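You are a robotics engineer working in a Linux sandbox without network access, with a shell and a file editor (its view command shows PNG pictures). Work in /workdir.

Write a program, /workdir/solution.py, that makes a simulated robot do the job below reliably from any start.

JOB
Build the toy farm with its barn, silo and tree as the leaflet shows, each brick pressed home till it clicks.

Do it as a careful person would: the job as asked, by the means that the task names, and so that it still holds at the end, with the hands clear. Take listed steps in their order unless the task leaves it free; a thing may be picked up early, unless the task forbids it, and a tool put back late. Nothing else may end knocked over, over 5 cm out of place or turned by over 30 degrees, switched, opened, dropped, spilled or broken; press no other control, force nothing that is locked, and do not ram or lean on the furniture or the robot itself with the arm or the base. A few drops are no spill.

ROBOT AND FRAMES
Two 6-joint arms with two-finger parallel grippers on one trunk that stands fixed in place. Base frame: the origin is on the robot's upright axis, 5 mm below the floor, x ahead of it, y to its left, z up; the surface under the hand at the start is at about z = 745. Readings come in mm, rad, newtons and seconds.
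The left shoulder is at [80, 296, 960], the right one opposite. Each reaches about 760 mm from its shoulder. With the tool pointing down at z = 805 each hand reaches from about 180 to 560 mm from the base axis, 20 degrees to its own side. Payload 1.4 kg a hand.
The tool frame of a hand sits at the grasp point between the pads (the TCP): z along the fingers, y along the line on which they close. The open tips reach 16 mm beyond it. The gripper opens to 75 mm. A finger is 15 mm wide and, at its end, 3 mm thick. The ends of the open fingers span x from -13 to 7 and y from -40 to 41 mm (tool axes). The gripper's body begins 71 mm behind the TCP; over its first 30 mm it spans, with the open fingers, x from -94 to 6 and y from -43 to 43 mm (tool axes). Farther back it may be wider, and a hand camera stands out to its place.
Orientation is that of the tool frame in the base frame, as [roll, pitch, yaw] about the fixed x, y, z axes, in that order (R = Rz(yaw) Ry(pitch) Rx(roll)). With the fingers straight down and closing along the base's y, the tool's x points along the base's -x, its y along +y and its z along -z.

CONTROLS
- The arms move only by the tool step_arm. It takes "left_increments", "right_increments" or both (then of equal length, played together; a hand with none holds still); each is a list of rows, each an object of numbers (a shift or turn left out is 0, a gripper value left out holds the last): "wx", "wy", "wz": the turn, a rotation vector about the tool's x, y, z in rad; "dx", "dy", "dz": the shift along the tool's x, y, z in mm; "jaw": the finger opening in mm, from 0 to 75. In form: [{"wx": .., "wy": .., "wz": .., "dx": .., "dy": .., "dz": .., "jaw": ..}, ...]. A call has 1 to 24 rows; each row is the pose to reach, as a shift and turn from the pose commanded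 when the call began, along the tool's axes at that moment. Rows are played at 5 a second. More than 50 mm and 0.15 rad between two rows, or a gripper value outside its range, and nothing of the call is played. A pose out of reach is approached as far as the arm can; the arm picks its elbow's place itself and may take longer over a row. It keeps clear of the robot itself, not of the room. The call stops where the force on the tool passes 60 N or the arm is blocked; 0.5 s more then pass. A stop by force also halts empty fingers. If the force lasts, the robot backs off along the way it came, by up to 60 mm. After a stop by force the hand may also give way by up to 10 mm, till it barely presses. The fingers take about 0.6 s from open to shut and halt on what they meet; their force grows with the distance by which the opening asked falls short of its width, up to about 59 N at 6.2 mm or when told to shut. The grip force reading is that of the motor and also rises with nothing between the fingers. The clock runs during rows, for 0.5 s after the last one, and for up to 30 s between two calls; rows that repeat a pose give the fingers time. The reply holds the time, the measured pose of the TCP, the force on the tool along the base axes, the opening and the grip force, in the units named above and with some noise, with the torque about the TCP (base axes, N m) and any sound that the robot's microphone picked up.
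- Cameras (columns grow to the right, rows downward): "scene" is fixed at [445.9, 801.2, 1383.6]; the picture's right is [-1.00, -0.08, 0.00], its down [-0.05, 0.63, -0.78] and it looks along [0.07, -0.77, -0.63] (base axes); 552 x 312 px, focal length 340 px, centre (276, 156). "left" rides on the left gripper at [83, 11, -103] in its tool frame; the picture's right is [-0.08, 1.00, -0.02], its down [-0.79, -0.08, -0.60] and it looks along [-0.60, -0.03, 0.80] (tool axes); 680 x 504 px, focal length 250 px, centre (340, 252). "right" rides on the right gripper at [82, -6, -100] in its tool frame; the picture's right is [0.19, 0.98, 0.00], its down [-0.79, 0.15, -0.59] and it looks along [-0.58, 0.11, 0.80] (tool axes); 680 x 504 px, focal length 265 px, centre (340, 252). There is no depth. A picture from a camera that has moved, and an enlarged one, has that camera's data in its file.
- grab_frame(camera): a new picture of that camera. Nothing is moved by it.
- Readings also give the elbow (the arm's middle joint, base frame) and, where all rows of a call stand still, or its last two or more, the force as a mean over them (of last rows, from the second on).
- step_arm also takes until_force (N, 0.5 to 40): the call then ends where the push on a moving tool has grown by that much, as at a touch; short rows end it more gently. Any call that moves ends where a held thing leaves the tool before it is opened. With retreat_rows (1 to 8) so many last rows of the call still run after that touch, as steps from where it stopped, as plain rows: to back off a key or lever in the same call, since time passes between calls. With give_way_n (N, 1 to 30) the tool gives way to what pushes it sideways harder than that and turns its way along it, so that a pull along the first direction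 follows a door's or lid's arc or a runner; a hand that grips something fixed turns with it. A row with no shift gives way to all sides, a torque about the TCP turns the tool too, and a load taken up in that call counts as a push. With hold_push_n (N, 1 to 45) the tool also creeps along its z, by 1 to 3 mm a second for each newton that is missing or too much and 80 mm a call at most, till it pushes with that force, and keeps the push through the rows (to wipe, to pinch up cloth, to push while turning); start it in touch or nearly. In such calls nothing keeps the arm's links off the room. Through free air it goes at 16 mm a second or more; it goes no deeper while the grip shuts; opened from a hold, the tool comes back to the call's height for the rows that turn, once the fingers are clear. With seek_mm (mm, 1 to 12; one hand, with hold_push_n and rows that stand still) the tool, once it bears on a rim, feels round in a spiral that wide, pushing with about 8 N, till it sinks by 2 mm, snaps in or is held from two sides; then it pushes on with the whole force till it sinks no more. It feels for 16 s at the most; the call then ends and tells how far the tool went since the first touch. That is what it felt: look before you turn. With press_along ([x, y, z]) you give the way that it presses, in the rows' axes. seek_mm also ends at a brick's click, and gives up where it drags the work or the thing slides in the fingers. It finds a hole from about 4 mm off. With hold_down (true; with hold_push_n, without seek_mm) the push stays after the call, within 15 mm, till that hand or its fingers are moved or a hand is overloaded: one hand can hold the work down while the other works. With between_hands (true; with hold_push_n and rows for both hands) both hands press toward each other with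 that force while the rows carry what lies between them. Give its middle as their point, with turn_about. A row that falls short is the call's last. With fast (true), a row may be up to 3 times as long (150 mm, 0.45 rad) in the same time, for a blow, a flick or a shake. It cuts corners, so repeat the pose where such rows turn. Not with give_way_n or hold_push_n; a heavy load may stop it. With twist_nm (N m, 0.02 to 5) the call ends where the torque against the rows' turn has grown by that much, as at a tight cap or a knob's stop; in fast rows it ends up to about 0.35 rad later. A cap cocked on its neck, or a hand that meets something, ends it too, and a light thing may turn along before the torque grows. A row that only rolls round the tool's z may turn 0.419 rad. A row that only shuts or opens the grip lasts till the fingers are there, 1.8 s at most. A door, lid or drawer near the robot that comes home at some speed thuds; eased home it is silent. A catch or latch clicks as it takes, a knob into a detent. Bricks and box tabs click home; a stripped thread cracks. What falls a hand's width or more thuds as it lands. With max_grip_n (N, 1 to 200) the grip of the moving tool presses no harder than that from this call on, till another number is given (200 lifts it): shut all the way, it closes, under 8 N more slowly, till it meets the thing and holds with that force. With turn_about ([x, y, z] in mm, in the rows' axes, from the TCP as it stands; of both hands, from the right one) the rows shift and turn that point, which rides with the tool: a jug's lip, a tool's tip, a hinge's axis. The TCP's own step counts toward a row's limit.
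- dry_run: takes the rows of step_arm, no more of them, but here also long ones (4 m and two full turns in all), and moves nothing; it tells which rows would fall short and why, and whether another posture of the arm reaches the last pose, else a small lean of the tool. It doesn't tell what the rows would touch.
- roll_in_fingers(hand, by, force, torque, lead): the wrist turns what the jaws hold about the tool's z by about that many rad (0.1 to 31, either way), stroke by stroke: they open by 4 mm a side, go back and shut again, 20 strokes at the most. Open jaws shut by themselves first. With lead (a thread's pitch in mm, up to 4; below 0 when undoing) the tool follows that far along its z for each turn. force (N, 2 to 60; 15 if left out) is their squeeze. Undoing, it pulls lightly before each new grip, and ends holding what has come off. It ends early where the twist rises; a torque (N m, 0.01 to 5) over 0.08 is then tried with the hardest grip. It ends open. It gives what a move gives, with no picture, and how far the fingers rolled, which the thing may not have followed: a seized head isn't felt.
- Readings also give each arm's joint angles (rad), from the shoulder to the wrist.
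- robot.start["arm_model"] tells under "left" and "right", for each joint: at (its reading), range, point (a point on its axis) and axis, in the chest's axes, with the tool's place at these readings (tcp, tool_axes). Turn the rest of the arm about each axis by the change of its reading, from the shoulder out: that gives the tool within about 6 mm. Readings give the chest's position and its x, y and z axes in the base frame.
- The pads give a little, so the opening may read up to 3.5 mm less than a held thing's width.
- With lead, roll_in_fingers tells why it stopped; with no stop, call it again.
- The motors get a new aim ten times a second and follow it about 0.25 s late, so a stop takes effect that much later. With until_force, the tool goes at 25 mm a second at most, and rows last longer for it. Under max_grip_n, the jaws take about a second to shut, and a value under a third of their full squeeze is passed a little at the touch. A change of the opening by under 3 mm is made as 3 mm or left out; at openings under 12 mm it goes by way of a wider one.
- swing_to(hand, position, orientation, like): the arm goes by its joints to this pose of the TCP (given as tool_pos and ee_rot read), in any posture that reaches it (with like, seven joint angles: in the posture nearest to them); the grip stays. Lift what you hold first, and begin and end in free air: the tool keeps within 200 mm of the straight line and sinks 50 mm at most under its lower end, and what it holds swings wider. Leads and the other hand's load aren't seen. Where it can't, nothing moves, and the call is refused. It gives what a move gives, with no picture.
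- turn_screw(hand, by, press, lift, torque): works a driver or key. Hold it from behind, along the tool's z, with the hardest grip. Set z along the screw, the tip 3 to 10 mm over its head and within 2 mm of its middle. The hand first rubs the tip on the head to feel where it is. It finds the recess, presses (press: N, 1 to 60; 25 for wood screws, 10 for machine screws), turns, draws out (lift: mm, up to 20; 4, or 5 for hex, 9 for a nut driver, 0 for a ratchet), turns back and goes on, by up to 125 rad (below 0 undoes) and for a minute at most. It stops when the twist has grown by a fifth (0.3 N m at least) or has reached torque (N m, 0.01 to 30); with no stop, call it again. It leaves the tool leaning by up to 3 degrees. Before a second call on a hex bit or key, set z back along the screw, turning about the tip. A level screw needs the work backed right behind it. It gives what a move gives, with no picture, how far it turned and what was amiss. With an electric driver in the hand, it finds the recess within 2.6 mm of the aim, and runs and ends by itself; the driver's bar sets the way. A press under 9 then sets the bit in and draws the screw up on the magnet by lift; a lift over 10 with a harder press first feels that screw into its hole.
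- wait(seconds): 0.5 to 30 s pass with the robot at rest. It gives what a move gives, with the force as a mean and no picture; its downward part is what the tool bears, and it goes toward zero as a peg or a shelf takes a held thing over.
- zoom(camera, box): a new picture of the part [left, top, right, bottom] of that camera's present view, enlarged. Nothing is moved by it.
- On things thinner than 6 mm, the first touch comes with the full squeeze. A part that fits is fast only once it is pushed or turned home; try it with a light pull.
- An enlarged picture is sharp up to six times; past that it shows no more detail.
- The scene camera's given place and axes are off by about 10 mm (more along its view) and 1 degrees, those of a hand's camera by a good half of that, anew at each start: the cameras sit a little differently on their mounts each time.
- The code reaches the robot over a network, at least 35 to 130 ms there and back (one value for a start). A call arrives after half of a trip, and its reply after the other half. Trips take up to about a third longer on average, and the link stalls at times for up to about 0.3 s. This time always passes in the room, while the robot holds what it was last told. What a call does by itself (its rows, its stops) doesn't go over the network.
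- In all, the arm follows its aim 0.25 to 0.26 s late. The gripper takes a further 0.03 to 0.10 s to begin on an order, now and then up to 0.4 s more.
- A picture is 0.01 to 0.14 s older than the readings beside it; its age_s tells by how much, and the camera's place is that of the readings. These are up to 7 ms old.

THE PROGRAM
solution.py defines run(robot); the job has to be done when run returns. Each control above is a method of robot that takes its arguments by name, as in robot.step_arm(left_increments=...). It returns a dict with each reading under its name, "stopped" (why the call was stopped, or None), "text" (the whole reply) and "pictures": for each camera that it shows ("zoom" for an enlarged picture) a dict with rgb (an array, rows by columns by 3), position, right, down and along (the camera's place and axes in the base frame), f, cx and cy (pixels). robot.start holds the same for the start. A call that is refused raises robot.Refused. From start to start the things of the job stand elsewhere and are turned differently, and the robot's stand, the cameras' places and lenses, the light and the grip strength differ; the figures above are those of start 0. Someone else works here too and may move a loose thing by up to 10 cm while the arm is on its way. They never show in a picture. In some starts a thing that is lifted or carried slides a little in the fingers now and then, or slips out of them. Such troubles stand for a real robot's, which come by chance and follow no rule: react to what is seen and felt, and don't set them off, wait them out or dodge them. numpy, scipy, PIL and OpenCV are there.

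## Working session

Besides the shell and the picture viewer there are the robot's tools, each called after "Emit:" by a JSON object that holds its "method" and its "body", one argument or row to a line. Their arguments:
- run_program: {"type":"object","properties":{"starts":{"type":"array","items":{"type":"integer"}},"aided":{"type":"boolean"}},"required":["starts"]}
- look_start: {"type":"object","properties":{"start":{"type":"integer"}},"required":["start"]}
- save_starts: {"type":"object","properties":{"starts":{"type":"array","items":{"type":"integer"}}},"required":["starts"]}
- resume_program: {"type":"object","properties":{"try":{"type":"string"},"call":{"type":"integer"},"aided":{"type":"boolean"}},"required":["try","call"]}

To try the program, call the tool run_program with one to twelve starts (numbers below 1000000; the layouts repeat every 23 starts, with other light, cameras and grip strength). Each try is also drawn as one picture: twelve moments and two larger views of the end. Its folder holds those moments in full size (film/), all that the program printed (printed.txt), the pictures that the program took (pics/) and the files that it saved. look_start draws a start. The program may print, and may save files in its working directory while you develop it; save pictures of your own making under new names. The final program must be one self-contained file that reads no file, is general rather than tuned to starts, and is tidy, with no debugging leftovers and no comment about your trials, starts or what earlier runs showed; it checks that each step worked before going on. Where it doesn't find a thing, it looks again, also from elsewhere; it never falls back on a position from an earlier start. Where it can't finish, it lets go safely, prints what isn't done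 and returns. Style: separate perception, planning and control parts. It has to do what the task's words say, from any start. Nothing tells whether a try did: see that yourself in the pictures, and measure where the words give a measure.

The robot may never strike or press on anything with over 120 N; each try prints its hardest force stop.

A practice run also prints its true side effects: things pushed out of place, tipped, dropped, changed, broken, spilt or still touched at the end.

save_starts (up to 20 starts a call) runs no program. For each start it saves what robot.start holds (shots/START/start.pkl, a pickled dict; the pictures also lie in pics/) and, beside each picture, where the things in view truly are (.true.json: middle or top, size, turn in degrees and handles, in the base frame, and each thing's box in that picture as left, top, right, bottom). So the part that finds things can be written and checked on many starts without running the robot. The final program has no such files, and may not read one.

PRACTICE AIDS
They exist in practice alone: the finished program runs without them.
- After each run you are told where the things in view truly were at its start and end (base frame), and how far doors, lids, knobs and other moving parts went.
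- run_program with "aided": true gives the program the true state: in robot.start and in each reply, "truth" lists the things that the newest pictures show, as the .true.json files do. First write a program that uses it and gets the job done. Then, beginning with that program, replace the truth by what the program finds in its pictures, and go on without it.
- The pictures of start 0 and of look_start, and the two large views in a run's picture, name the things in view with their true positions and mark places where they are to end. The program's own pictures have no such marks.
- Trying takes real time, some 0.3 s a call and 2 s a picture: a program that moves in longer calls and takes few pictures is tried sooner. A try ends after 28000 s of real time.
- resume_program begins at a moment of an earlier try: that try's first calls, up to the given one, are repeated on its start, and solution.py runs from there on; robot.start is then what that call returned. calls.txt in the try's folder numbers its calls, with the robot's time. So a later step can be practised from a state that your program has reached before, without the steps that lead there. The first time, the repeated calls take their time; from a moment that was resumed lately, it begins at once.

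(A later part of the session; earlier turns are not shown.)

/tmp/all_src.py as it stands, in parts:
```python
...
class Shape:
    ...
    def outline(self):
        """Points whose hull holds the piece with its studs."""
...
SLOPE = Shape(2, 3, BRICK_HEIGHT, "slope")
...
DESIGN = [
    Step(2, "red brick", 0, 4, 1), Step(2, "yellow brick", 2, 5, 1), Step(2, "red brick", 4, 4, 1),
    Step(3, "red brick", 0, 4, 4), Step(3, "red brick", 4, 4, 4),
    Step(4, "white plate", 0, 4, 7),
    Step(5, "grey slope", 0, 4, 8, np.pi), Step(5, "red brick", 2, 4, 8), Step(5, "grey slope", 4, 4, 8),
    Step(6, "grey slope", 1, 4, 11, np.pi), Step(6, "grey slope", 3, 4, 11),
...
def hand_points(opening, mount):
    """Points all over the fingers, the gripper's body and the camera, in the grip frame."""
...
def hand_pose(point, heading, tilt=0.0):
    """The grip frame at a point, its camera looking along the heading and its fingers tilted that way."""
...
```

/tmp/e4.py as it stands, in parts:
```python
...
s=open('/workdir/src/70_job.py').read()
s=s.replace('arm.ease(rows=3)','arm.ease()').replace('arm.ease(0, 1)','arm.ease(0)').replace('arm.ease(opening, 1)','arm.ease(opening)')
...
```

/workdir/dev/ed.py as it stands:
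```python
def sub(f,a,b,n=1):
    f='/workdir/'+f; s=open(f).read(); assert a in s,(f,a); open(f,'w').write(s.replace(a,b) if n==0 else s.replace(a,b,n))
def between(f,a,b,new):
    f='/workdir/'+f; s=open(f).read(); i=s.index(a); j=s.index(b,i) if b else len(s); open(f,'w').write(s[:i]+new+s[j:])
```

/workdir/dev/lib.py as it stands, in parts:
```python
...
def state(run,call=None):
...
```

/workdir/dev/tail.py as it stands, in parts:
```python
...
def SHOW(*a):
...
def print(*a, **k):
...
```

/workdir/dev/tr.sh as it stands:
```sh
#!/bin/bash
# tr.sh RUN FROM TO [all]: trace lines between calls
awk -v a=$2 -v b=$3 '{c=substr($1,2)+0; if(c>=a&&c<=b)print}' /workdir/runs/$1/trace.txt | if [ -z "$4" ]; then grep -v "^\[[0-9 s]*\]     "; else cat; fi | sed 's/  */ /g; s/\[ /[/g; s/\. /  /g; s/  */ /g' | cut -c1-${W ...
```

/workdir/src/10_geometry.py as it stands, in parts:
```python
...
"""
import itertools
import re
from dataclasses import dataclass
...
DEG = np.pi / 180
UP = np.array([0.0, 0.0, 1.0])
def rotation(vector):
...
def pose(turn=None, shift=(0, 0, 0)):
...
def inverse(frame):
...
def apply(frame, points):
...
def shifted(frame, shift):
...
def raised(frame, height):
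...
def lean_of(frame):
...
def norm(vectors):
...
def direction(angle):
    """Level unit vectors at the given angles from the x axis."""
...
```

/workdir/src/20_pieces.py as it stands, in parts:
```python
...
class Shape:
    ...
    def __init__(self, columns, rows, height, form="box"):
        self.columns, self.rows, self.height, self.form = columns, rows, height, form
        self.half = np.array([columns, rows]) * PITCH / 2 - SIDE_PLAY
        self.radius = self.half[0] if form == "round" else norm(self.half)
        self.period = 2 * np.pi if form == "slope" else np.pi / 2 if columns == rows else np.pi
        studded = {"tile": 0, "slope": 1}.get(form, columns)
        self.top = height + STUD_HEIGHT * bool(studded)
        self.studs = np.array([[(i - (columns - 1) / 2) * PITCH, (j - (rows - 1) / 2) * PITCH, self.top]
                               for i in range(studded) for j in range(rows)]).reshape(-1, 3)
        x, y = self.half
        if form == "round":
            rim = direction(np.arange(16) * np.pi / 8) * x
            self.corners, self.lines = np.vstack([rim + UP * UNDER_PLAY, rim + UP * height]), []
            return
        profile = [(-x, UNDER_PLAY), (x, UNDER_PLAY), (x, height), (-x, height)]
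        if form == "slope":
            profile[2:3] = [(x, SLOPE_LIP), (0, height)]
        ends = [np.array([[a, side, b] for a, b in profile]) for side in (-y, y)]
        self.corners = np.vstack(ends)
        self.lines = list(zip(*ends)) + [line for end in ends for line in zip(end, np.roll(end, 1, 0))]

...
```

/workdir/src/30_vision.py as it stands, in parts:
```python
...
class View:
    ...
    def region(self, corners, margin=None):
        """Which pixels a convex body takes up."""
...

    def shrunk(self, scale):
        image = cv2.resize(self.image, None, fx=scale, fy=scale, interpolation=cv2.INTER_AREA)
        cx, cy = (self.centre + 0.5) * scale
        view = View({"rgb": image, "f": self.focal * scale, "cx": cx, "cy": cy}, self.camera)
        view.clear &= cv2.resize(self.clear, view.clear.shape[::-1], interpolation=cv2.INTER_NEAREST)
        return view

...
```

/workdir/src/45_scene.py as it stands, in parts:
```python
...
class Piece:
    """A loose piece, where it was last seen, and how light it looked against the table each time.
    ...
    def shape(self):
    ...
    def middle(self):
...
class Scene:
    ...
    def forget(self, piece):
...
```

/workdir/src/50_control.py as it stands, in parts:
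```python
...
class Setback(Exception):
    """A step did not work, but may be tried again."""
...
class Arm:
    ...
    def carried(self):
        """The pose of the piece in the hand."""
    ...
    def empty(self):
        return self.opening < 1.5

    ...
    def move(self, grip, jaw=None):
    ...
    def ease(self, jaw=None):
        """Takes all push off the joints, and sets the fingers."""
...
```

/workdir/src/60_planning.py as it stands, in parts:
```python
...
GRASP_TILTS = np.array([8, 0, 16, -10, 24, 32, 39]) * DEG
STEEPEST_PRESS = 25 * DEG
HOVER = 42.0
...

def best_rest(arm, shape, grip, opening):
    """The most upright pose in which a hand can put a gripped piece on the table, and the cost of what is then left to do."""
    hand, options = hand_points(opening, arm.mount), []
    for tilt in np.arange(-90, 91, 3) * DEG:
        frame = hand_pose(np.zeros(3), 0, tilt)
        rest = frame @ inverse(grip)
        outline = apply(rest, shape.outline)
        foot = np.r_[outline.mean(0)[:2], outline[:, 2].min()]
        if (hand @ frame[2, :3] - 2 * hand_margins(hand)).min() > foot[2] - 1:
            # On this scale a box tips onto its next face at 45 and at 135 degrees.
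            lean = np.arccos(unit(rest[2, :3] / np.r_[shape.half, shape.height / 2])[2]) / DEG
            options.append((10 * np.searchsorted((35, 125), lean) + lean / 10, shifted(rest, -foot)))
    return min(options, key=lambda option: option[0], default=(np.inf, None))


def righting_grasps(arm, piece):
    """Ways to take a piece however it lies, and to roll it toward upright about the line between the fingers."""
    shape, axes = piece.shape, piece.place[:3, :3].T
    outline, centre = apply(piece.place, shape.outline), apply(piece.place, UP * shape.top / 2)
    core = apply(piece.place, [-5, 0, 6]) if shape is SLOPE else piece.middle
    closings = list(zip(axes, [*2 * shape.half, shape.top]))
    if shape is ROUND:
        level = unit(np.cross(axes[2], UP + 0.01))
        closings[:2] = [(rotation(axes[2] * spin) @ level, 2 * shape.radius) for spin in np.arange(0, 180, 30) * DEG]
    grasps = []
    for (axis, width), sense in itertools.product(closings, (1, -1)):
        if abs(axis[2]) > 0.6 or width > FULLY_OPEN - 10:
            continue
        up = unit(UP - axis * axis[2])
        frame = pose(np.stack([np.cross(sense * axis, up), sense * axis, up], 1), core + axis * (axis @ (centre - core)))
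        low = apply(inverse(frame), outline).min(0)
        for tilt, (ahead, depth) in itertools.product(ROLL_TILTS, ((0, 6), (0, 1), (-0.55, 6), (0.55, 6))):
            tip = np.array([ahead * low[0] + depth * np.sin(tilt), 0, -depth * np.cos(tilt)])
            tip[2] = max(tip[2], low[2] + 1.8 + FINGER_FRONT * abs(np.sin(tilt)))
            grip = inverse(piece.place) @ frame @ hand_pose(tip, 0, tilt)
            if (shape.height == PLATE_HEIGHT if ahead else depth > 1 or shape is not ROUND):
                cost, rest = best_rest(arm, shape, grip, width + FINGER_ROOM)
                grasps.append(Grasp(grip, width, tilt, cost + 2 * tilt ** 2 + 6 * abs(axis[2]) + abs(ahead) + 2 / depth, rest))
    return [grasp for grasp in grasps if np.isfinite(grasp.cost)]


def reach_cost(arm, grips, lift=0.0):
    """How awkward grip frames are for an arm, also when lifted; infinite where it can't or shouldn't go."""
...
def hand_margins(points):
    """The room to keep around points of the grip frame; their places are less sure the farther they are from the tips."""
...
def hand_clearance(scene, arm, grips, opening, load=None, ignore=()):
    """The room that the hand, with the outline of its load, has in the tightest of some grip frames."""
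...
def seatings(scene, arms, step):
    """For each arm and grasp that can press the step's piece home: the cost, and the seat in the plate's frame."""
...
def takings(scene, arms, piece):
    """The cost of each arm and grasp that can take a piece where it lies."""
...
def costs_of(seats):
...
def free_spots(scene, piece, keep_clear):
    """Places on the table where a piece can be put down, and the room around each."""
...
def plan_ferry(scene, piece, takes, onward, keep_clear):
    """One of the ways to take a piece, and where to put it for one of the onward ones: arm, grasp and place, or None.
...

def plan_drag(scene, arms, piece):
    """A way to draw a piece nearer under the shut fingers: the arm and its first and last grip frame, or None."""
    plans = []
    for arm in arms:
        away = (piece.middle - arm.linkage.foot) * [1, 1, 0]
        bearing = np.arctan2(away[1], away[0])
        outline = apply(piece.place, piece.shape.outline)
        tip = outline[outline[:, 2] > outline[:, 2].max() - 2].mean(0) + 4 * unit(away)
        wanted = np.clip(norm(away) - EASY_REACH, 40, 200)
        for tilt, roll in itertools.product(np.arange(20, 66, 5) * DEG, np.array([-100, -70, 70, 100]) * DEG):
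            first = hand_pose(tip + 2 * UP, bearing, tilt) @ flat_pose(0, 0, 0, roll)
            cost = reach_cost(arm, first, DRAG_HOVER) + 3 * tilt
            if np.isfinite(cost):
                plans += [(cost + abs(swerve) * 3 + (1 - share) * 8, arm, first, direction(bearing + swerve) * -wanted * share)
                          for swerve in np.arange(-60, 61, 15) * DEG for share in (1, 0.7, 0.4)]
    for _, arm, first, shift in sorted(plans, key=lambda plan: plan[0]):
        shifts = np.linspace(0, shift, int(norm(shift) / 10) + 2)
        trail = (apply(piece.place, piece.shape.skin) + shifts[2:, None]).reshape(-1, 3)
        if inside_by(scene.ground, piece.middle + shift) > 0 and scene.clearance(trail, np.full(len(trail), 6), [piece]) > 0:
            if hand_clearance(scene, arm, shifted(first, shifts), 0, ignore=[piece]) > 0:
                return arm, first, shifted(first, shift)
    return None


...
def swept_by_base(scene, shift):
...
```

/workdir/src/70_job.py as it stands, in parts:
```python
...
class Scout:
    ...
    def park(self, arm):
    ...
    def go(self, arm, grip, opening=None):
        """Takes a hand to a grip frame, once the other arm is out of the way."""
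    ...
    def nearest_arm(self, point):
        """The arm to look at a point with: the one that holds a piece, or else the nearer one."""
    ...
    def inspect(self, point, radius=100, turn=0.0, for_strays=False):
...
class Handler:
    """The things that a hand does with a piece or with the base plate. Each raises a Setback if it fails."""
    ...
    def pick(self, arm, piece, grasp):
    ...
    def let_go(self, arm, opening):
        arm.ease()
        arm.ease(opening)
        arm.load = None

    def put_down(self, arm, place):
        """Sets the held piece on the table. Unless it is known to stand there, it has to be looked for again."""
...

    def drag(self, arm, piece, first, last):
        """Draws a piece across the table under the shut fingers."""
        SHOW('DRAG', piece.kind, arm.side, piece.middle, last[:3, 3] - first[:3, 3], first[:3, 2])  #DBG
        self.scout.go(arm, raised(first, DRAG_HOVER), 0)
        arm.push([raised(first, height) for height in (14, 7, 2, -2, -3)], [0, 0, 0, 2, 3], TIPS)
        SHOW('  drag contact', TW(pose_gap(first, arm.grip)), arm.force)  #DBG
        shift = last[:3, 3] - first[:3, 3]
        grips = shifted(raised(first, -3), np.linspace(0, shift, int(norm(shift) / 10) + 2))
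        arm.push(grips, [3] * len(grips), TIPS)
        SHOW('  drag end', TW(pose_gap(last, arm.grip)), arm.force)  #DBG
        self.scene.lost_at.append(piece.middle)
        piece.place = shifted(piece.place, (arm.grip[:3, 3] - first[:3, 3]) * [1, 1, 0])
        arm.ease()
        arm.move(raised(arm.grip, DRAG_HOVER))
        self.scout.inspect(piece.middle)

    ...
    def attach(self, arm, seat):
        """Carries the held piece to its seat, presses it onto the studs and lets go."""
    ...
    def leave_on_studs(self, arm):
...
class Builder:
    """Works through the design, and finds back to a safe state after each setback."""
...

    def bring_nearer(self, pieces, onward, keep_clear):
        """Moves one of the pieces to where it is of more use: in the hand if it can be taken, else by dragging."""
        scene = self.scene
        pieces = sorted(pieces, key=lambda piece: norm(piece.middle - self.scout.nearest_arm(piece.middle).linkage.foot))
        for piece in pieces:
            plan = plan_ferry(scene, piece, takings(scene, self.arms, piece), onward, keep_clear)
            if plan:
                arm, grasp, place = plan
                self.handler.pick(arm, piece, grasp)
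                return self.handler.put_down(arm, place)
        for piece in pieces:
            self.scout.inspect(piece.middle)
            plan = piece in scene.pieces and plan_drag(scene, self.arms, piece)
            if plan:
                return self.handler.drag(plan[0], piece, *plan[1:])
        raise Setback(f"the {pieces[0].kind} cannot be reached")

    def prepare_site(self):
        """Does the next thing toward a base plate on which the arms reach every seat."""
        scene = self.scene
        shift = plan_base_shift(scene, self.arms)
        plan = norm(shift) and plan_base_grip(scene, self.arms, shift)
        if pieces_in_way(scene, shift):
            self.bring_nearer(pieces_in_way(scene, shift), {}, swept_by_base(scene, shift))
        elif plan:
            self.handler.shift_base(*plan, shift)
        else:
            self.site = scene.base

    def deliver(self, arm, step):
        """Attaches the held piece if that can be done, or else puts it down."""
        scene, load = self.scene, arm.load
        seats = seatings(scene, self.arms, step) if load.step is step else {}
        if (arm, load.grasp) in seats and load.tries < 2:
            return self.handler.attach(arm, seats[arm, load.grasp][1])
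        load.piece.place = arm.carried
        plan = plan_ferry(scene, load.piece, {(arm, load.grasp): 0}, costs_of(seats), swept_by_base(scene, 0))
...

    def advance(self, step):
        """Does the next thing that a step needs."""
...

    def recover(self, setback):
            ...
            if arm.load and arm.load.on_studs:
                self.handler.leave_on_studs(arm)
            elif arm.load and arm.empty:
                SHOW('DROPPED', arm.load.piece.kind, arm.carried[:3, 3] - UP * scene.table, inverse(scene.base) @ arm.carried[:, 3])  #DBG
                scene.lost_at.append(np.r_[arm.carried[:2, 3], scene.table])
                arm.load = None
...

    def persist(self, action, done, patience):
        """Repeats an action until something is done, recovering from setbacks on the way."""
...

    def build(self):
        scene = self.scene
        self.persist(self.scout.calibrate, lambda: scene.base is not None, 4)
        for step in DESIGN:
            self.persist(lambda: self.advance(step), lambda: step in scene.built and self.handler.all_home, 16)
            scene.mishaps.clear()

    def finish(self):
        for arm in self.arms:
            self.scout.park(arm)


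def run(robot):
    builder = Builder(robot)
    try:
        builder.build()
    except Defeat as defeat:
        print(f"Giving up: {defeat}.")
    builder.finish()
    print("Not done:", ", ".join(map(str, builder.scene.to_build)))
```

```bash
cd /workdir && cat > /tmp/e.py <<'EOF'
import sys; sys.path.insert(0,'dev')
from ed import *
sub('src/30_vision.py','''    def shrunk(self, scale):''','''    def without(self, bodies):
        view = copy.copy(self)
        view.clear = self.clear * ~np.any([self.region(corners) for corners in bodies], 0)
        return view

    def shrunk(self, scale):''')
sub('src/10_geometry.py','import itertools\n','import copy\nimport itertools\n')
sub('src/60_planning.py','STEEPEST_PRESS =','ROLL_TILTS = np.linspace(-48, 48, 13) * DEG\nSTEEPEST_PRESS =')
EOF
python /tmp/e.py; python dev/build.py; cat dev/lib.py dev/dlib.py exp/drop.py; ls dev exp runs | head -150; diff <(cat src_bak_027/45_scene.py) src/45_scene.py | head -150
```

```text
2701 lines
import glob,pickle,json,time,sys,os
_src=''.join(open(f).read() for f in sorted(glob.glob('/workdir/src/*.py')))
open('/tmp/all_src.py','w').write(_src)
def DBG(*a,**k): pass
def SHOW(*a,**k): pass
exec(compile(_src,'/tmp/all_src.py','exec'))
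np.set_printoptions(suppress=True,linewidth=200,precision=2)
def camT(p): return pose(Rotation.from_matrix(np.stack([p['right'],p['down'],p['along']],1)).as_matrix(),p['position'])
def draw(im,view,edges,place,col=(0,255,0),s=1):
    e,px,n=view.trace(edges,place)
    for q in px: cv2.circle(im,tuple(np.round(((q+.5)*s-.5)*16).astype(int)),14 if s>1 else 9,col,-1,cv2.LINE_AA,4)
def grid(ims,cols):
    ims=list(ims)
    while len(ims)%cols: ims.append(ims[0]*0)
    return np.vstack([np.hstack(ims[i:i+cols]) for i in range(0,len(ims),cols)])
def truth(s):
    th={}
    for c in ('scene','left','right'):
        for t in json.load(open(f'/workdir/shots/{s if s<40 else s%23}/pics/000_{c}.true.json'))['things']: th[(t['name'],tuple(t['centre']))]=t
    return list(th.values())
def load(run):
    d=glob.glob(f'/workdir/runs/{run}')[-1]; L=pickle.load(open(d+'/log.pkl','rb'))
    F=sorted(glob.glob(d+'/pics/*zoom*.png'),key=lambda f:int(f.split('/')[-1].split('_')[0])); P=[e for e in L if e['tag']=='pic']
    if len(F)-len(P) not in (0,1): print('picture count differs',len(F),len(P))
    for e,f in zip(P[::-1],F[::-1]): e['file']=f
    return L
def mkview(e,camera=None,grip=None):
    p=dict(e['pic'],rgb=cv2.imread(e['file'])[...,::-1]); v=View(p,e['camera']); v.cover_hand(e['grip'],e['opening']); v.bgr=cv2.imread(e['file'])
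    if camera is not None: v.camera=camera
    return v
def TW(T):
    t = pose_twist(T) if np.ndim(T) == 2 else np.array(T)
    return np.r_[t[:3], t[3:] / DEG]
def state(run,call=None):
    d=glob.glob(f'/workdir/runs/{run}')[-1]
    fs={int(f.split('_')[-1][:-4]):f for f in glob.glob(d+'/state_*.pkl')}
    c=min(fs) if call is None else max(k for k in fs if k<=call)
    th={f'shape{k}': v for k, v in dict(SHAPES, base=BASE).items()}
    th.update({f'step{i}': v for i, v in enumerate(DESIGN)})
    th.update({f'grasp{k}{i}': g for k, v in SHAPES.items() for i, g in enumerate(GRASPS[v])})
    th.update({f'class{k}': v for k, v in globals().items() if isinstance(v, type)}); th['robot']=None
    class U(pickle.Unpickler):
        def persistent_load(s,k): return th[k]
    return U(open(fs[c],'rb')).load()['builder']
from lib import *
def drops():
    out=[]
    for d in sorted(glob.glob('/workdir/runs/028_*')):
        L=load(d.split('/')[-1]); P={e['call']:e for e in L if e['tag']=='pic'}
        for i,e in enumerate(L):
            if e['tag']=='drop':
                e['run']=d[-3:]; e['pics']=[P[c] for c in e['calls']]; e['n']=len(out)
                e['colours']=[c for c in L[:i] if c['tag']=='colour' and c['kind'] and look_alike(c['kind'],e['kind'])]
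                e['allc']=[c for c in L[:i] if c['tag']=='colour' and c['kind']]; out.append(e)
    return out

def run(robot):
    b = Builder(robot); scene, scout, h = b.scene, b.scout, b.handler
    rng = np.random.default_rng(int(abs(sum(robot.start['left_tool_pos']) * 10 + sum(robot.start['pictures']['scene']['position']) * 10)))
    k = int(rng.choice([1, 3, 5, 6]))
    b.persist(scout.calibrate, lambda: scene.base is not None, 4)
    for step in DESIGN[:k]:
        b.persist(lambda: b.advance(step), lambda: step in scene.built and h.all_home, 16)
    names = {'red brick': 'red two', 'yellow brick': 'yellow', 'white plate': 'white three', 'grey slope': 'grey two', 'white tile': 'white two',
             'green beam': 'green two-by-four', 'green brick': 'green two-by-two'}
    strays, on_farm, tried = [], 0, []
    for _ in range(22):
        try:
            todo = [p for p in scene.pieces if p not in tried and all(norm(p.middle[:2] - s[:2]) > 75 for s in strays)]
            if not todo: break
            piece = min(todo, key=lambda p: rng.random() + sum(q.kind == p.kind for q in tried) - (p.kind == 'brown round')); tried.append(piece)
            takes = {key: c + key[1].cost for key, c in takings(scene, b.arms, piece).items()}
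            if not takes: continue
            arm, grasp = min(takes, key=takes.get)
            h.pick(arm, piece, grasp)
            spots, room = free_spots(scene, piece, swept_by_base(scene, 0))
            farm = on_farm < 5 and rng.random() < 0.5
            on_farm += farm
            for n in range(600):
                if farm and n < 300: spot = apply(scene.base, [rng.uniform(-90, 90), rng.uniform(-74, 74), 0])[:2]
                else: spot = spots[rng.integers(len(spots))]
                if spot[0] < 340 or any(norm(spot - s[:2]) < 55 for s in strays): continue
                away = spot - arm.linkage.foot[:2]
                grip = hand_pose([*spot, scene.table + rng.uniform(50, 110)], np.arctan2(away[1], away[0]) + rng.uniform(-1.2, 1.2), rng.uniform(-45, 65) * DEG)
                load = apply(arm.load.in_hand, piece.shape.skin)
                if np.isfinite(reach_cost(arm, grip, 40)) and hand_clearance(scene, arm, [grip], 75, load) > 8: break
            scout.go(arm, raised(grip, 40)); arm.move(grip)
            drop = arm.carried
            h.let_go(arm, 75)
            robot.wait(seconds=2)
            arm.move(raised(arm.grip, HOVER))
            spot = np.r_[drop[:2, 3], scene.table]
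            arm = scout.nearest_arm(spot)
            if not (scout.go_to_see(arm, spot, 240) or scout.go_to_see(arm, spot, 290)): continue
            arm.look(disc(spot, 150))
            first = _STATE['call']
            t = _LOG[-1]['truth'] or []
            known = strays + [p.middle for p in scene.pieces if p.kind == piece.kind] + [apply(scene.base @ s.seat, UP * s.shape.top / 2) for s in scene.built]
            things = [x for x in t if x['name'].startswith(names.get(piece.kind, piece.kind)) and all(norm(np.array(x['centre']) - q) > 9 for q in known)]
            thing = min(things, key=lambda x: norm(np.array(x['centre']) - spot)) if things else None
            calls = [first]
            if True:
                c = np.array(thing['centre']) if thing else spot; strays.append(c)
                arm = scout.nearest_arm(c)
                for turn in (0.6, -0.6):
                    if scout.go_to_see(arm, c, 190, turn):
                        arm.look(disc(c, 60 if thing else 85)); calls.append(_STATE['call'])
            DBG('drop', kind=piece.kind, drop=drop, thing=thing, calls=calls, base=scene.base, table=scene.table, built=len(scene.built),
                pieces=[(p.kind, p.place) for p in scene.pieces], strays=list(strays), ground=scene.ground)
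            SHOW('DROP', piece.kind, drop[:3, 3], lean_of(drop) / DEG, thing)
            CHECK(b)
        except Setback as setback:
            SHOW('SETBACK', setback)
            try:
                b.recover(setback)
                for arm in b.arms:
                    if arm.load: b.deliver(arm, DESIGN[0])
            except Setback: pass
dev:
a1.py
a2.py
a3.py
a4.py
a5.py
a6.py
a7.py
b1.py
b2.py
b3.py
b4.py
b5.py
b6.py
b7.py
b8.py
b9.py
body.py
body2.py
body3.py
body4.py
body5.py
build.py
c1.py
d2.py
d3.py
dims.py
dlib.py
ed.py
fl.py
grid.py
h1.py
h2.py
k1.py
k2.py
k3.py
k4.py
k5.py
k6.py
k7.py
k8.py
k9.py
lay.py
lib.py
m.py
mos.py
o1.py
s1.py
s2.py
s3.py
sheet.py
sl.py
sum.py
t1.py
t2.py
t3.py
t4.py
t5.py
t6.py
t7.py
t8.py
t9.py
tail.py
touch.py
tr.sh
v1.py
v2.py

exp:
base.py
body.py
drop.py
e1.py
e2.py
e3.py
e4.py
e5.py
e6.py
inc.py
kin.py
n.py
peck.py
tips.py

runs:
002_start1
004_start5
005_start18
006_start18
007_start0
007_start1
007_start17
007_start20
007_start22
007_start25
007_start3
007_start35
008_start18
008_start41
009_start18
009_start41
010_start12
010_start14
010_start2
011_start12
011_start14
011_start2
012_start19
012_start22
013_start19
013_start4
013_start6
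014_start6
015_start11
015_start19
015_start4
015_start6
016_start4
017_start4
018_start47
018_start49
018_start66
018_start67
019_start47
019_start49
019_start51
019_start63
020_start51
020_start63
020_start66
020_start67
021_start51
021_start53
021_start54
021_start55
021_start56
021_start59
021_start63
021_start65
022_start63
023_start63
024_start59
025_start100
025_start101
025_start102
025_start103
025_start104
025_start105
025_start106
025_start107
8c8,11
<     """A loose piece, where it was last seen, and how light it looked against the table each time."""
---
>     """A loose piece, where it was last seen, and how light it looked against the table each time.
> 
>     A stray is one that does not stand upright on the table.
>     """
12a16
>     stray: bool = False
23,24c27,33
< def look_alike(kind, other):
<     return kind == other or {kind, other} == {"white round", "grey round"}
---
> def looks(kind):
>     """White and grey rounds can only be told apart side by side."""
>     return "white round" if kind == "grey round" else kind
> 
> 
> def lightness_of(top, sides, table):
>     return np.log((top + 5).sum() * (sides + 5).sum() ** 2) / 3 - np.log((table + 5).sum())
27,29c36,38
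< def name_piece(view, shape, place):
<     """The piece that a form and its colour make, or None if the set has no such piece."""
<     top, sides, table = (colour + 5 for colour in colours_of(view, shape, place))
---
> def name_piece(shape, colours):
>     """The kind that a form and its colours make, or None if the set has no such piece."""
>     top, sides, table = (colour + 5 for colour in colours)
31d39
<     lightness = np.log(top.sum() * sides.sum() ** 2) / 3 - np.log(table.sum())
34,44c42,49
<         brown = lightness + 0.1 * table_warmth - warmth < -0.68
<         kind = "blue round" if warmth < -0.2 else "brown round" if brown else "white round"
<     elif shape is SQUARE:
<         kind = "green brick" if green > red else "yellow brick" if green - blue > red - green else None
<     else:
<         kind, right = {WALL: ("red brick", red - green > 0.25), BEAM: ("green beam", green > red),
<                        SLOPE: ("grey slope", -0.2 < red - green < 0.4), LOFT: ("white plate", warmth < 0.6),
<                        TILE: ("white tile", top.min() > table.min() * 1.2 and warmth < 0.6)}[shape]
<         kind = kind if right else None
<     DBG('colour', kind=kind, place=place, top=top, sides=sides, table=table, form=(shape.columns, shape.rows, shape.form))  #DBG
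<     return Piece(kind, place, [lightness]) if kind else None
---
>         brown = lightness_of(*colours) + 0.1 * table_warmth - warmth < -0.68
>         return "blue round" if warmth < -0.2 else "brown round" if brown else "white round"
>     if shape is SQUARE:
>         return "green brick" if green > red else "yellow brick" if green - blue > red - green else None
>     kind, right = {WALL: ("red brick", red - green > 0.25), BEAM: ("green beam", green > red),
>                    SLOPE: ("grey slope", -0.2 < red - green < 0.4), LOFT: ("white plate", warmth < 0.6),
>                    TILE: ("white tile", top.min() > table.min() * 1.2 and warmth < 0.6)}[shape]
>     return kind if right else None
55a61,64
>     def note(self, sound):
>         self.count(1 if sound == "pop" else -1)
>         self.clicked |= sound == "click"
> 
58,59c67
<             self.count(1 if sound == "pop" else -1)
<             self.clicked |= sound == "click"
---
>             self.note(sound)
68a77
>         self.tones, self.table_colour = {looks(kind): [] for kind in SHAPES}, np.full(3, 128.0)
104a114,116
>     def shown_in(self, view):
>         return lambda points: ~self.behind_farm(points, view.eye)
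> 
107,108c119,120
<         pieces = [piece for piece in self.pieces if look_alike(piece.kind, kind)]
<         return pieces, len(pieces) - sum(look_alike(step.kind, kind) for step in self.to_build)
---
>         pieces = [piece for piece in self.pieces if piece.kind == looks(kind)]
>         return pieces, len(pieces) - sum(looks(step.kind) == looks(kind) for step in self.to_build)
111c123
<         return [kind for kind in SHAPES if self.stock(kind)[1] < 0]
---
>         return [kind for kind in self.tones if self.stock(kind)[1] < 0]
144c156
<         fit = find_held(view, shape, arm.grip, arm.opening, load.in_hand, lambda points: self.behind_farm(points, view.eye))
---
>         fit = find_held(view, shape, arm.grip, arm.opening, load.in_hand, self.shown_in(view))
155c167,168
<         fit = refit(view, MODELS[piece.shape], piece.place, NEAR_TABLE, 6)
---
>         spread, turns = (AS_IT_LAY, (0,)) if piece.stray else (NEAR_TABLE, SMALL_TURNS)
>         fit = refit(view, MODELS[piece.shape], piece.place, spread, 6, turns, shown=self.shown_in(view))
158c171
<         if fit.score < 0.4:
---
>         if max(fit.score, fit.outline * piece.stray - 0.1) < 0.4:
162c175,176
<         self.surveyor.add_piece(arm, seen)
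---
>         if not piece.stray:
>             self.surveyor.add_piece(arm, seen)
167,169c181,182
<         """Brings the list of loose pieces up to date with a view."""
<         for shape, seat in self.farm.parts:
<             view.cover(apply(self.base @ seat, shape.outline), 0)
---
>         """Brings the list of the pieces that stand on the table up to date with a view."""
>         view = view.without([apply(self.base @ seat, shape.outline) for shape, seat in self.farm.parts])
172c185,187
<             found = name_piece(view, shape, fit.place)
---
>             colours = colours_of(view, shape, fit.place)
>             kind = name_piece(shape, colours)
>             DBG('colour', kind=kind, place=fit.place, colours=colours, form=(shape.columns, shape.rows, shape.form))  #DBG
174d188
<             same = [piece for piece in near if found and look_alike(piece.kind, found.kind)]
176c190
<             if not found or not in_full_view(view, shape, fit.place):
---
>             if not kind or not in_full_view(view, shape, fit.place) or any(piece.stray for piece in near):
178,181c192,194
<             if same:
<                 same[0].place = fit.place
<                 same[0].lightness += found.lightness
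<             else:
---
>             found = next((piece for piece in near if piece.kind == kind), None)
>             if not found:
>                 found = Piece(kind, fit.place, [])
183a197,199
>             found.place = fit.place
>             found.lightness.append(lightness_of(*colours))
>             self.tones[kind] = self.tones[kind][-10:] + list(tone(np.array(colours[:2])) - tone(colours[2]))
185c201
<             if in_full_view(view, piece.shape, piece.place):
---
>             if not piece.stray and in_full_view(view, piece.shape, piece.place):
191a208,244
> 
>     def likeness(self, view, kind):
>         """For each pixel, from 0 to 1, how much more it looks like a kind of piece than like what should be there."""
>         clear = view.clear > 0
>         plate = view.region(apply(self.base, BASE.outline), 1) & clear
>         table = np.median(view.image[clear & ~plate], 0) if (clear & ~plate).mean() > 0.1 else self.table_colour
>         tones = tone(view.image) - tone(table)
>         strange = tone_gap(tones, tone(np.outer((1, 0.8, 0.64), table)) - tone(table))
>         things = [(step.kind, self.base @ step.seat) for step in self.built] + [(piece.kind, piece.place) for piece in self.pieces]
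>         regions = [(view.region(apply(place, SHAPES[name].outline), 1), self.tones[looks(name)]) for name, place in things]
>         for region, samples in regions + ([(plate, [np.median(tones[plate], 0)])] if plate.any() else []):
>             strange[region] = np.minimum(strange[region], tone_gap(tones[region], samples))
>         self.table_colour = table
>         return (clear * strange / (strange + tone_gap(tones, self.tones[kind]) + 1e-6)).astype(np.float32)
> 
>     def leads(self, view, kind):
>         """The points of the table in front of which a view shows the likeliest patches of a kind's colour."""
>         scale = view.pixels_per_mm(view.on_level(np.array([view.clear.shape[::-1]]) / 2, self.table)[0])
```

```bash
cd /workdir/dev && cat > r1.py <<'EOF'
from lib import *
def settle(shape,place,table):
    """let a convex body topple to a stable face"""
    pts=shape.outline; hull=ConvexHull(pts); com=np.array([-3.0*(shape is SLOPE),0,shape.height*(0.45 if shape is SLOPE else 0.56)])
    R=place[:3,:3].copy(); c=apply(place,com)
    def h(R): return -((pts-com)@R[2]).min()
    step=1*DEG
    for _ in range(3000):
        opts=[rotation(direction(a)*step)@R for a in np.arange(24)*np.pi/12]
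        b=min(opts,key=h)
        if h(b)<h(R)-1e-6: R=b
        else:
            step/=2
            if step<1e-4: break
    return pose(R,np.r_[c[:2],table+h(R)]-R@com)
if __name__=='__main__':
  rng=np.random.default_rng(int(sys.argv[1]))
  for run in sys.argv[2:]:
    b=state(run,400); s=b.scene
    print(run,len(s.built))
    for kind in ['red brick','yellow brick','white plate','grey slope','white tile','blue round','green beam']:
      for turn in ([np.pi,0,0],[np.pi/2,0,0],[0,np.pi/2,0],[0,-np.pi/2,0]):
        p=Piece(kind,pose(),[0],stray=True)
        spots,room=free_spots(s,p,swept_by_base(s,0)); spots=spots[(spots[:,0]<600)&(spots[:,0]>330)]
        p.place=settle(p.shape,pose(rotation(UP*rng.uniform(0,7))@rotation(turn),np.r_[spots[rng.integers(len(spots))],0]),s.table)
        s.pieces.append(p); out=[]; t=time.time()
        for i in range(6):
            if lean_of(p.place)<3*DEG: break
            tk=takings(s,b.arms,p); plan=plan_ferry(s,p,tk,{},swept_by_base(s,0))
            if not plan: out.append(f'{lean_of(p.place)/DEG:.0f} NOPLAN takes={len(tk)} at {p.middle[:2]}'); break
            out.append(f'{lean_of(p.place)/DEG:.0f}[t{plan[1].tilt/DEG:.0f} w{plan[1].width:.0f}]>{lean_of(plan[2])/DEG:.0f}')
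            p.place=settle(p.shape,plan[2],s.table)
        print('  ',kind,*out,f'{time.time()-t:.1f}s')
        s.pieces.remove(p)
EOF
python r1.py 0 027_start100 2>&1 | tail -40
```

```text
027_start100 9
   red brick 180[t48 w32]>87 90[t-40 w32]>5 2.4s
   red brick 90[t-16 w32]>29 1.2s
   red brick 90[t-16 w48]>29 1.2s
   red brick 90[t40 w48]>14 1.1s
   yellow brick 180[t40 w32]>101 90[t-40 w32]>5 2.1s
   yellow brick 90[t-40 w32]>5 1.1s
   yellow brick 90[t-16 w32]>32 1.3s
   yellow brick 90[t40 w32]>14 1.2s
   white plate 180[t40 w48]>83 1.1s
   white plate 90[t-8 w11]>90 90[t-8 w11]>90 90[t-8 w11]>90 90[t-8 w11]>90 90[t-8 w11]>90 90[t-8 w11]>90 7.3s
   white plate 90[t-8 w48]>34 2.1s
   white plate 90[t16 w48]>55 2.0s
   grey slope 140[t-24 w48]>71 140[t-32 w48]>63 1.8s
   grey slope 90[t-24 w32]>21 1.1s
   grey slope 90[t-24 w48]>21 1.2s
   grey slope 90[t8 w48]>53 1.2s
   white tile 180[t40 w32]>89 90[t8 w32]>43 4.3s
   white tile 90[t-8 w32]>37 2.1s
   white tile 90[t0 w48]>45 2.2s
   white tile 90[t-16 w48]>35 2.0s
   blue round 180[t40 w32]>101 90[t-24 w32]>24 3.7s
   blue round 90[t-16 w32]>29 1.3s
   blue round 90[t8 w32]>43 1.4s
   blue round 90[t-8 w32]>37 1.2s
   green beam 180[t48 w32]>84 90[t-24 w32]>18 2.4s
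   green beam 90[t-8 w64]>59 90[t0 w64]>45 2.3s
   green beam 90[t24 w32]>24 1.1s
   green beam 90[t0 w32]>39 1.1s
```

```bash
cd /workdir && W=200 dev/tr.sh 027_start111 185 200 all; W=200 dev/tr.sh 027_start111 753 765 all; sed -n '188,192p;756,761p' runs/027_start111/calls.txt | cut -c1-300
```

```text
[186 249s] close look 0.97 0.77 [0.6 -0.2 0.3 0 -0 -0 ] z 0.56
[186 249s] settle [0.3 0.4 -0.7 0.3 -0.3 0.2] [4.1 12 8.4 8.8 6.3 6.4] [-1 -0.9 -0.3 -2.7 -0.7 0.2]
[187 251s] gripped 46.7 [-0.2 0.4 0.6 -0.1 -0.3 -0.1]
[188 252s] PUT red brick [309.7 -83.8 742.9]
[189 255s] TEXT step_arm ['stopped in row 10 (right hand): the held thing left the tool; the commanded pose is now the measured one']
[190 256s] TEXT swing_to ['stopped (right hand): the held thing left the tool; the commanded pose is now the measured one']
[190 256s] SETBACK the right arm did not get there: stopped in row 10 (right hand): the held thing left the tool; the commanded pose is now the measured one
[190 256s] DROPPED red brick [311.2 -84.7 16 ] [196 -91.4 14.5 1 ]
[192 258s] SEARCH ['red brick'] [311.2 -84.7 743 ]
[194 260s] new red brick [313.3 -81.7 752.5] 27.13 0.96 0.95 []
[194 260s] PICK red brick left [313.3 -81.7 752.5] tilt 8.0 width 31.5
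[197 270s] close look 0.97 0.82 [0 -0 -0 -0 -0 0.] z -0.06
[197 270s] approach True [-0.1 -1.5 0 ] 0.03
[197 270s] settle [3.9 -0.2 -22.9 0.1 0 0.6] [5.3 15.4 8.9 4.3 4.4 7.1] [-0.7 -2 -0.5 2.3 1.1 -0.7]
[198 272s] settle [4.9 -1.9 -0.3 -0.2 -0.3 0.5] [6.2 16.4 8 4 4.4 7.1] [-2.5 0 -2.5 3 1.1 -0.7]
[754 935s] gripped 30.8 [4.9 -2.3 0.9 0.5 0.4 0.1]
[755 936s] PLACE brown round of step 10 left [0 0 0.]
[757 943s] TEXT step_arm ['heard: thud', 'stopped in row 4 (left hand): the held thing left the tool; the commanded pose is now the measured one']
[758 944s] SETBACK the left arm did not get there: stopped in row 4 (left hand): the held thing left the tool; the commanded pose is now the measured one
[758 944s] DROPPED brown round [362.5 66.5 72 ] [43.8 -48.7 72.2 1 ]
[760 946s] SEARCH ['brown round'] [362.5 66.5 743.3]
[762 949s] SEARCH ['brown round'] [362.5 66.5 743.3]
[764 953s] SEARCH ['brown round'] [362.5 66.5 743.3]
188 251.8 s step_arm
189 254.8 s step_arm
190 255.5 s swing_to
191 256.3 s step_arm
192 257.6 s step_arm
756 941.6 s step_arm
757 942.7 s step_arm
758 943.6 s swing_to
759 944.4 s step_arm
760 945.6 s step_arm
761 948.6 s step_arm
```

```bash
cd /workdir && cat > /tmp/e.py <<'EOF'
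import sys; sys.path.insert(0,'dev')
from ed import *
between('src/60_planning.py','def best_rest(','def righting_grasps(','''def best_rest(arm, shape, grip, opening):
    """The cost of what is left to do once a gripped piece is let go on the table in the best pose, and that pose."""
    hand, rests = hand_points(opening, arm.mount), ROLLED_HANDS @ inverse(grip)
    centres = rests @ np.r_[0, 0, shape.top / 2, 1]
    floors = (rests[:, 2, :3] @ shape.outline.T).min(1) + rests[:, 2, 3]
    # Once it is let go, the piece topples for as long as its centre sinks.
    ends = starts = np.arange(len(rests))
    for _ in range(len(rests) // 4):
        choices = ends[:, None] + [0, -1, 1]
        ends = choices[starts, np.take(centres[:, 2] - floors, choices, mode="wrap").argmin(1)]
    rolls_left = np.searchsorted((-0.9, 0.5), -np.take(rests[:, 2, 2], ends, mode="wrap"))
    costs = 10 * np.max([np.roll(rolls_left, by) for by in (-3, 0, 3)], 0) + 0.3 * np.abs(ends - starts)
    costs[(ROLLED_HANDS[:, 2, :3] @ hand.T - 2 * hand_margins(hand)).min(1) < floors - 1] = np.inf
    best = costs.argmin()
    return costs[best], shifted(rests[best], -np.r_[centres[best, :2], floors[best]])


''')
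sub('src/60_planning.py','STEEPEST_PRESS =','ROLLED_HANDS = np.array([hand_pose((0, 0, 0), 0, tilt) for tilt in np.arange(-180, 180, 3) * DEG])\nSTEEPEST_PRESS =')
EOF
python /tmp/e.py; cd dev; python r1.py 0 027_start100 2>&1 | tail -40; cd ..; grep -l "base plate is not where" runs/02[157]*/trace.txt | while read f; do echo $f; grep -n "base plate is not where\|CALIBRATE AGAIN" $f | head -3; done; grep -c "CALIBRATE AGAIN" runs/02[157]*/trace.txt | grep -v ":0"
```

```text
027_start100 9
   red brick 180[t40 w32]>98 90[t-40 w32]>5 1.0s
   red brick 90[t-24 w32]>24 0.4s
   red brick 90[t-16 w48]>29 0.5s
   red brick 90[t48 w48]>9 0.4s
   yellow brick 180[t40 w32]>101 90[t-40 w32]>5 0.8s
   yellow brick 90[t-40 w32]>5 0.4s
   yellow brick 90[t-16 w32]>32 0.6s
   yellow brick 90[t48 w32]>9 0.4s
   white plate 180[t40 w48]>71 0.3s
   white plate 90[t0 w11]>90 90[t0 w11]>90 90[t0 w11]>90 90[t0 w11]>90 90[t0 w11]>90 90[t0 w11]>90 2.1s
   white plate 90[t-24 w48]>21 0.5s
   white plate 90[t16 w48]>55 0.5s
   grey slope 140[t0 w48]>140 140[t0 w48]>140 140[t0 w48]>140 140[t0 w48]>140 140[t0 w48]>140 140[t0 w48]>140 1.8s
   grey slope 90[t-32 w32]>13 0.4s
   grey slope 90[t-32 w48]>13 0.5s
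   grey slope 90[t16 w23]>90 90[t32 w48]>25 0.9s
   white tile 180[t0 w48]>180 180[t0 w48]>180 180[t0 w48]>180 180[t0 w48]>180 180[t0 w48]>180 180[t0 w48]>180 4.2s
   white tile 90[t-24 w32]>21 0.7s
   white tile 90[t-8 w48]>37 0.7s
   white tile 90[t-24 w48]>27 0.6s
   blue round 180[t32 w32]>109 90[t40 w32]>14 2.1s
   blue round 90[t-16 w32]>29 0.5s
   blue round 90[t8 w32]>43 0.6s
   blue round 90[t-8 w32]>37 0.5s
   green beam 180[t40 w32]>92 90[t-48 w32]>0 0.8s
   green beam 90[t16 w23]>90 90[t48 w64]>9 0.7s
   green beam 90[t48 w32]>6 0.3s
   green beam 90[t-8 w32]>34 0.4s
runs/021_start59/trace.txt
63:[128 172s] SETBACK the base plate is not where it was
```

```bash
cd /workdir && cat > /tmp/e.py <<'EOF'
import sys; sys.path.insert(0,'dev')
from ed import *
sub('src/60_planning.py','centres = rests @ np.r_[0, 0, shape.top / 2, 1]','centres = rests @ np.r_[shape.centre, 1]')
sub('src/60_planning.py','''10 * np.max([np.roll(rolls_left, by) for by in (-3, 0, 3)], 0) + 0.3 * np.abs(ends - starts)''','''sum(3 * np.roll(rolls_left, by) for by in (-3, -1, 1, 3)) + 6 * np.arccos(rests[:, 2, 2].clip(-1, 1))''')
sub('src/60_planning.py','''    core = apply(piece.place, [-5, 0, 6]) if shape is SLOPE else piece.middle
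''','''    core = apply(piece.place, shape.centre * [2, 1, 1])
''')
sub('src/20_pieces.py','''        studded = {''','''        self.centre = np.array([-2.5, 0, 0.43 * height] if form == "slope" else [0, 0, 0.5 * height])
        studded = {''')
EOF
python /tmp/e.py; cd dev; python r1.py 0 027_start100 027_start53 2>&1 | tail -60
```

```text
027_start100 9
   red brick 180[t40 w32]>98 90[t-40 w32]>5 1.0s
   red brick 90[t-24 w32]>24 0.4s
   red brick 90[t-16 w48]>29 0.5s
   red brick 90[t48 w48]>9 0.4s
   yellow brick 180[t40 w32]>101 90[t-40 w32]>5 0.8s
   yellow brick 90[t-40 w32]>5 0.4s
   yellow brick 90[t-16 w32]>32 0.6s
   yellow brick 90[t48 w32]>9 0.4s
   white plate 180[t40 w48]>71 0.3s
   white plate 90[t-8 w11]>90 90[t-8 w11]>90 90[t-8 w11]>90 90[t-8 w11]>90 90[t-8 w11]>90 90[t-8 w11]>90 2.7s
   white plate 90[t-24 w48]>21 0.6s
   white plate 90[t16 w48]>55 0.5s
   grey slope 140[t-32 w48]>63 0.6s
   grey slope 90[t-32 w32]>13 0.5s
   grey slope 90[t-32 w48]>13 0.5s
   grey slope 90[t8 w48]>53 0.5s
   white tile 180[t40 w32]>89 90[t-32 w32]>19 1.6s
   white tile 90[t-24 w32]>21 0.7s
   white tile 90[t-8 w48]>37 0.7s
   white tile 90[t-24 w48]>27 0.6s
   blue round 180[t40 w32]>101 90[t40 w32]>14 2.1s
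   blue round 90[t-16 w32]>29 0.6s
   blue round 90[t8 w32]>43 0.7s
   blue round 90[t-16 w32]>29 0.5s
   green beam 180[t40 w32]>92 90[t-48 w32]>0 0.9s
   green beam 90[t0 w64]>51 0.4s
   green beam 90[t48 w32]>6 0.4s
   green beam 90[t-8 w32]>34 0.4s
027_start53 9
   red brick 180[t48 w32]>90 90[t-40 w32]>5 0.7s
   red brick 90[t-8 w32]>34 0.4s
   red brick 90[t-16 w48]>29 0.4s
   red brick 90[t-24 w48]>21 0.4s
   yellow brick 180[t-40 w32]>95 90[t-40 w32]>5 0.9s
   yellow brick 90[t48 w32]>9 0.3s
   yellow brick 90[t-24 w32]>21 0.4s
   yellow brick 90[t48 w32]>9 0.3s
   white plate 180[t40 w48]>83 0.3s
   white plate 90[t16 w11]>90 90[t-24 w11]>90 90[t-24 w11]>90 90[t-24 w11]>90 90[t-24 w11]>90 90[t-24 w11]>90 2.1s
   white plate 90[t-8 w48]>31 0.4s
   white plate 90[t32 w48]>19 0.5s
   grey slope 180 NOPLAN takes=0 at [587.53 129.42] 0.1s
   grey slope 90[t-32 w32]>13 0.3s
   grey slope 90[t40 w48]>14 0.3s
   grey slope 90[t-16 w48]>29 0.4s
   white tile 180[t40 w32]>89 90[t-32 w32]>16 1.2s
   white tile 90[t24 w32]>66 0.5s
   white tile 90[t-8 w48]>37 0.6s
   white tile 90[t32 w48]>25 0.6s
   blue round 180[t-40 w32]>95 90[t-32 w32]>13 1.2s
   blue round 90[t32 w23]>90 90[t-24 w32]>21 0.7s
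   blue round 90[t48 w32]>9 0.3s
   blue round 90[t48 w32]>9 0.4s
   green beam 180[t-40 w64]>95 90[t-32 w64]>13 0.7s
   green beam 90[t-8 w64]>56 0.4s
   green beam 90[t40 w32]>14 0.3s
   green beam 90[t40 w32]>14 0.3s
```

```bash
cd /workdir && cat > /tmp/e.py <<'EOF'
import sys; sys.path.insert(0,'dev')
from ed import *
f='src/70_job.py'
between(f,'    def bring_nearer(','    def prepare_site(','''    def ferry(self, piece, onward, keep_clear):
        plan = plan_ferry(self.scene, piece, takings(self.scene, self.arms, piece), onward, keep_clear)
        if plan:
            arm, grasp, place = plan
            self.handler.pick(arm, piece, grasp)
            self.handler.put_down(arm, place)
        return bool(plan)

    def drag(self, piece):
        self.scout.inspect(piece.middle)
        if piece not in self.scene.pieces:
            raise Setback(f"the {piece.kind} is not where it was")
        plan = plan_drag(self.scene, self.arms, piece)
        if plan:
            self.handler.drag(piece, *plan)
        return bool(plan)

    def bring_nearer(self, pieces, onward, keep_clear):
        """Moves one of the pieces to where it is of more use, or else one that hems them in."""
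        pieces = sorted(pieces, key=lambda piece: norm(piece.middle - self.scout.nearest_arm(piece.middle).linkage.foot))
        if not (any(self.ferry(piece, onward, keep_clear) for piece in pieces) or any(map(self.drag, pieces))
                or any(self.ferry(other, {}, keep_clear) or self.drag(other) for other in neighbours(self.scene, pieces))):
            self.scene.forget(pieces[0])
            raise Setback(f"the {pieces[0].kind} cannot be reached")

''')
sub(f,'def drag(self, arm, piece, first, last):','def drag(self, piece, arm, first, last):')
between(f,'    def deliver(','    def advance(','''    def put_aside(self, arm, onward):
        scene, load = self.scene, arm.load
        load.piece.place = arm.carried
        plan = plan_ferry(scene, load.piece, {(arm, load.grasp): 0}, onward, swept_by_base(scene, 0))
        if not plan:
            raise Setback(f"there is no room to put the {load.piece.kind} down")
        self.handler.put_down(arm, plan[2])

    def deliver(self, arm, step):
        """Attaches the held piece if that can be done, or else puts it down."""
        load = arm.load
        seats = seatings(self.scene, self.arms, step) if load.step is step else {}
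        if (arm, load.grasp) in seats and load.tries < 2:
            self.handler.attach(arm, seats[arm, load.grasp][1])
        else:
            self.put_aside(arm, costs_of(seats))

''')
sub(f,'''                self.handler.leave_on_studs(arm)
            elif arm.load and arm.empty:
''','''                self.handler.leave_on_studs(arm)
            arm.ease()
            if arm.load and arm.empty:
''')
sub(f,'''                arm.load = None
            arm.ease()
            arm.move(raised(arm.grip, HOVER))''','''                arm.load = None
            arm.move(raised(arm.grip, HOVER))''')
sub('src/50_control.py','return self.opening < 1.5','return self.opening < 2.5')
s=open(f).read()
s=s[:s.index('    def build(self):')]+'''    def build(self):
        scene = self.scene
        self.persist(self.scout.calibrate, lambda: scene.base is not None, 4)
        for step in DESIGN:
            self.persist(lambda: self.advance(step), lambda: step in scene.built and self.handler.all_home, 24)
            scene.mishaps.clear()

    def withdraw(self):
        """Puts down what is still held, and takes the hands clear."""
        for arm in sorted(self.arms, key=lambda arm: not arm.load):
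            if arm.load:
                self.put_aside(arm, {})
            self.scout.park(arm)

    def finish(self):
        self.persist(self.withdraw, lambda: len(self.scout.parked) == len(self.arms), 6)


def run(robot):
    builder = Builder(robot)
    for stage in (builder.build, builder.finish):
        try:
            stage()
        except Defeat as defeat:
            print(f"Giving up: {defeat}.")
    left = builder.scene.to_build
    print(f"Not built: {', '.join(map(str, left))}." if left else "The farm is built.")
'''
open(f,'w').write(s)
sub('src/60_planning.py','''def plan_drag(''','''def neighbours(scene, pieces):
    """The other pieces that lie so near to some pieces that they may be in the hand's way, the nearest first."""
    gaps = {other: min(norm(other.middle - piece.middle) - piece.shape.radius for piece in pieces) - other.shape.radius
            for other in scene.pieces if other not in pieces}
    return [other for other in sorted(gaps, key=gaps.get) if gaps[other] < 40]


def plan_drag(''')
EOF
python /tmp/e.py
cat > exp/slip.py <<'EOF'

_pick = Handler.pick
_INJ = dict(n=0, rng=None)
def _pick_and_drop(self, arm, piece, grasp):
    _pick(self, arm, piece, grasp)
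    scene = self.scene
    rng = _INJ['rng'] = _INJ['rng'] or np.random.default_rng(int(abs(sum(arm.robot.start['pictures']['scene']['position']) * 10)))
    if piece.stray or _INJ['n'] >= 7 or rng.random() > 0.3: return
    _INJ['n'] += 1
    spots, room = free_spots(scene, piece, swept_by_base(scene, 0))
    farm, wild = rng.random() < 0.6, rng.random() < 0.5
    for n in range(900):
        spot = apply(scene.base, [rng.uniform(-90, 90), rng.uniform(-74, 74), 0])[:2] if farm and n < 500 else spots[rng.integers(len(spots))]
        if not 340 < spot[0] < 560: continue
        away = spot - arm.linkage.foot[:2]
        grip = hand_pose([*spot, scene.table + rng.uniform(35, 140)], np.arctan2(away[1], away[0]) + rng.uniform(-1.2, 1.2), (rng.uniform(-45, 65) if wild else rng.uniform(0, 20)) * DEG)
        load = apply(arm.load.in_hand, piece.shape.skin)
        if np.isfinite(reach_cost(arm, grip, 40)) and hand_clearance(scene, arm, [grip], 75, load) > 8 and hand_clearance(scene, arm, [raised(grip, -45)], 75, load) < 0: break
    self.scout.go(arm, raised(grip, 40)); arm.move(grip)
    SHOW('INJECT', piece.kind, 'farm' if farm else 'table', arm.carried[2, 3] - scene.table, lean_of(arm.carried) / DEG)
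    arm.ease(75); arm.ease(0)
    raise Setback('injected drop')
Handler.pick = _pick_and_drop
EOF
python dev/build.py exp/slip.py; cat dev/s3.py; cat dev/sum.py
```

```text
2755 lines
from s2 import *
for n in eval(sys.argv[1]):
    e=D[n]; v=mkview(e['pics'][1]); s=scene_of(e); m=likeness(e,v); sh=SHAPES[e['kind']]
    c=np.array(e['thing']['centre'])
    F=find_fallen(v,m,sh,c[None],lambda p:~s.behind_farm(p,v.eye))
    print(n,[(int(lean_of(f.place)/DEG),round(float(f.outline),2),round(float(f.studs),2)) for f in F])
    fl=F[0].place@pose(rotation([np.pi,0,0]),UP*sh.height); E=edges_from(v,MODELS[sh],fl); print(rate(v,E,fl).outline,rate(v,E,fl).studs,len(E),(E[:,6]!=0).sum())
"""sum.py GLOB: one short line of events per run"""
import sys,glob,re
for d in sorted(glob.glob('/workdir/runs/'+sys.argv[1])):
    out=[];cur='';n=0
    for l in open(d+'/trace.txt'):
        m=re.match(r'\[(\d+) (\d+)s\]\s+(.*)',l)
        if not m: continue
        c,t=m[1],m[3]
        if t.startswith('PLACE'): out.append(' ')
        elif t.startswith('missed'): out.append('x')
        elif t.startswith('TEXT') and 'pop' in t: out.append(f'<POP{c}>')
        elif t.startswith('press '): out.append(t.split()[1])
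        elif t.startswith('pressed so far'): out.append('.')
        elif t.startswith('TIP PRESS'): out.append('t' if t.endswith(' 0') else f'T{c}:'); k=len(out)-1
        elif t.startswith('tip press'): out[k]=out[k] if out[k]=='t' and int(t.split()[2])<30 else out[k].split(':')[0]+':'+t.split()[2]
        elif t.startswith('DRAG'): out.append('d')
        elif t.startswith('PUT'): out.append('p')
        elif t.startswith('SHIFT'): out.append('S')
        elif t.startswith('slid'): out.append(f'<slid {c}>')
        elif t.startswith(('SETBACK','DROPPED','CALIBRATE','SURPLUS','Traceback','RIGHT','FALLEN','CHECK')): out.append(f'<{c} {t.replace("SETBACK the ","")[:60]}>')
    print(d.split('/')[-1],m[2]+'s',''.join(out)[:int(sys.argv[2]) if sys.argv[2:] else 700])
```

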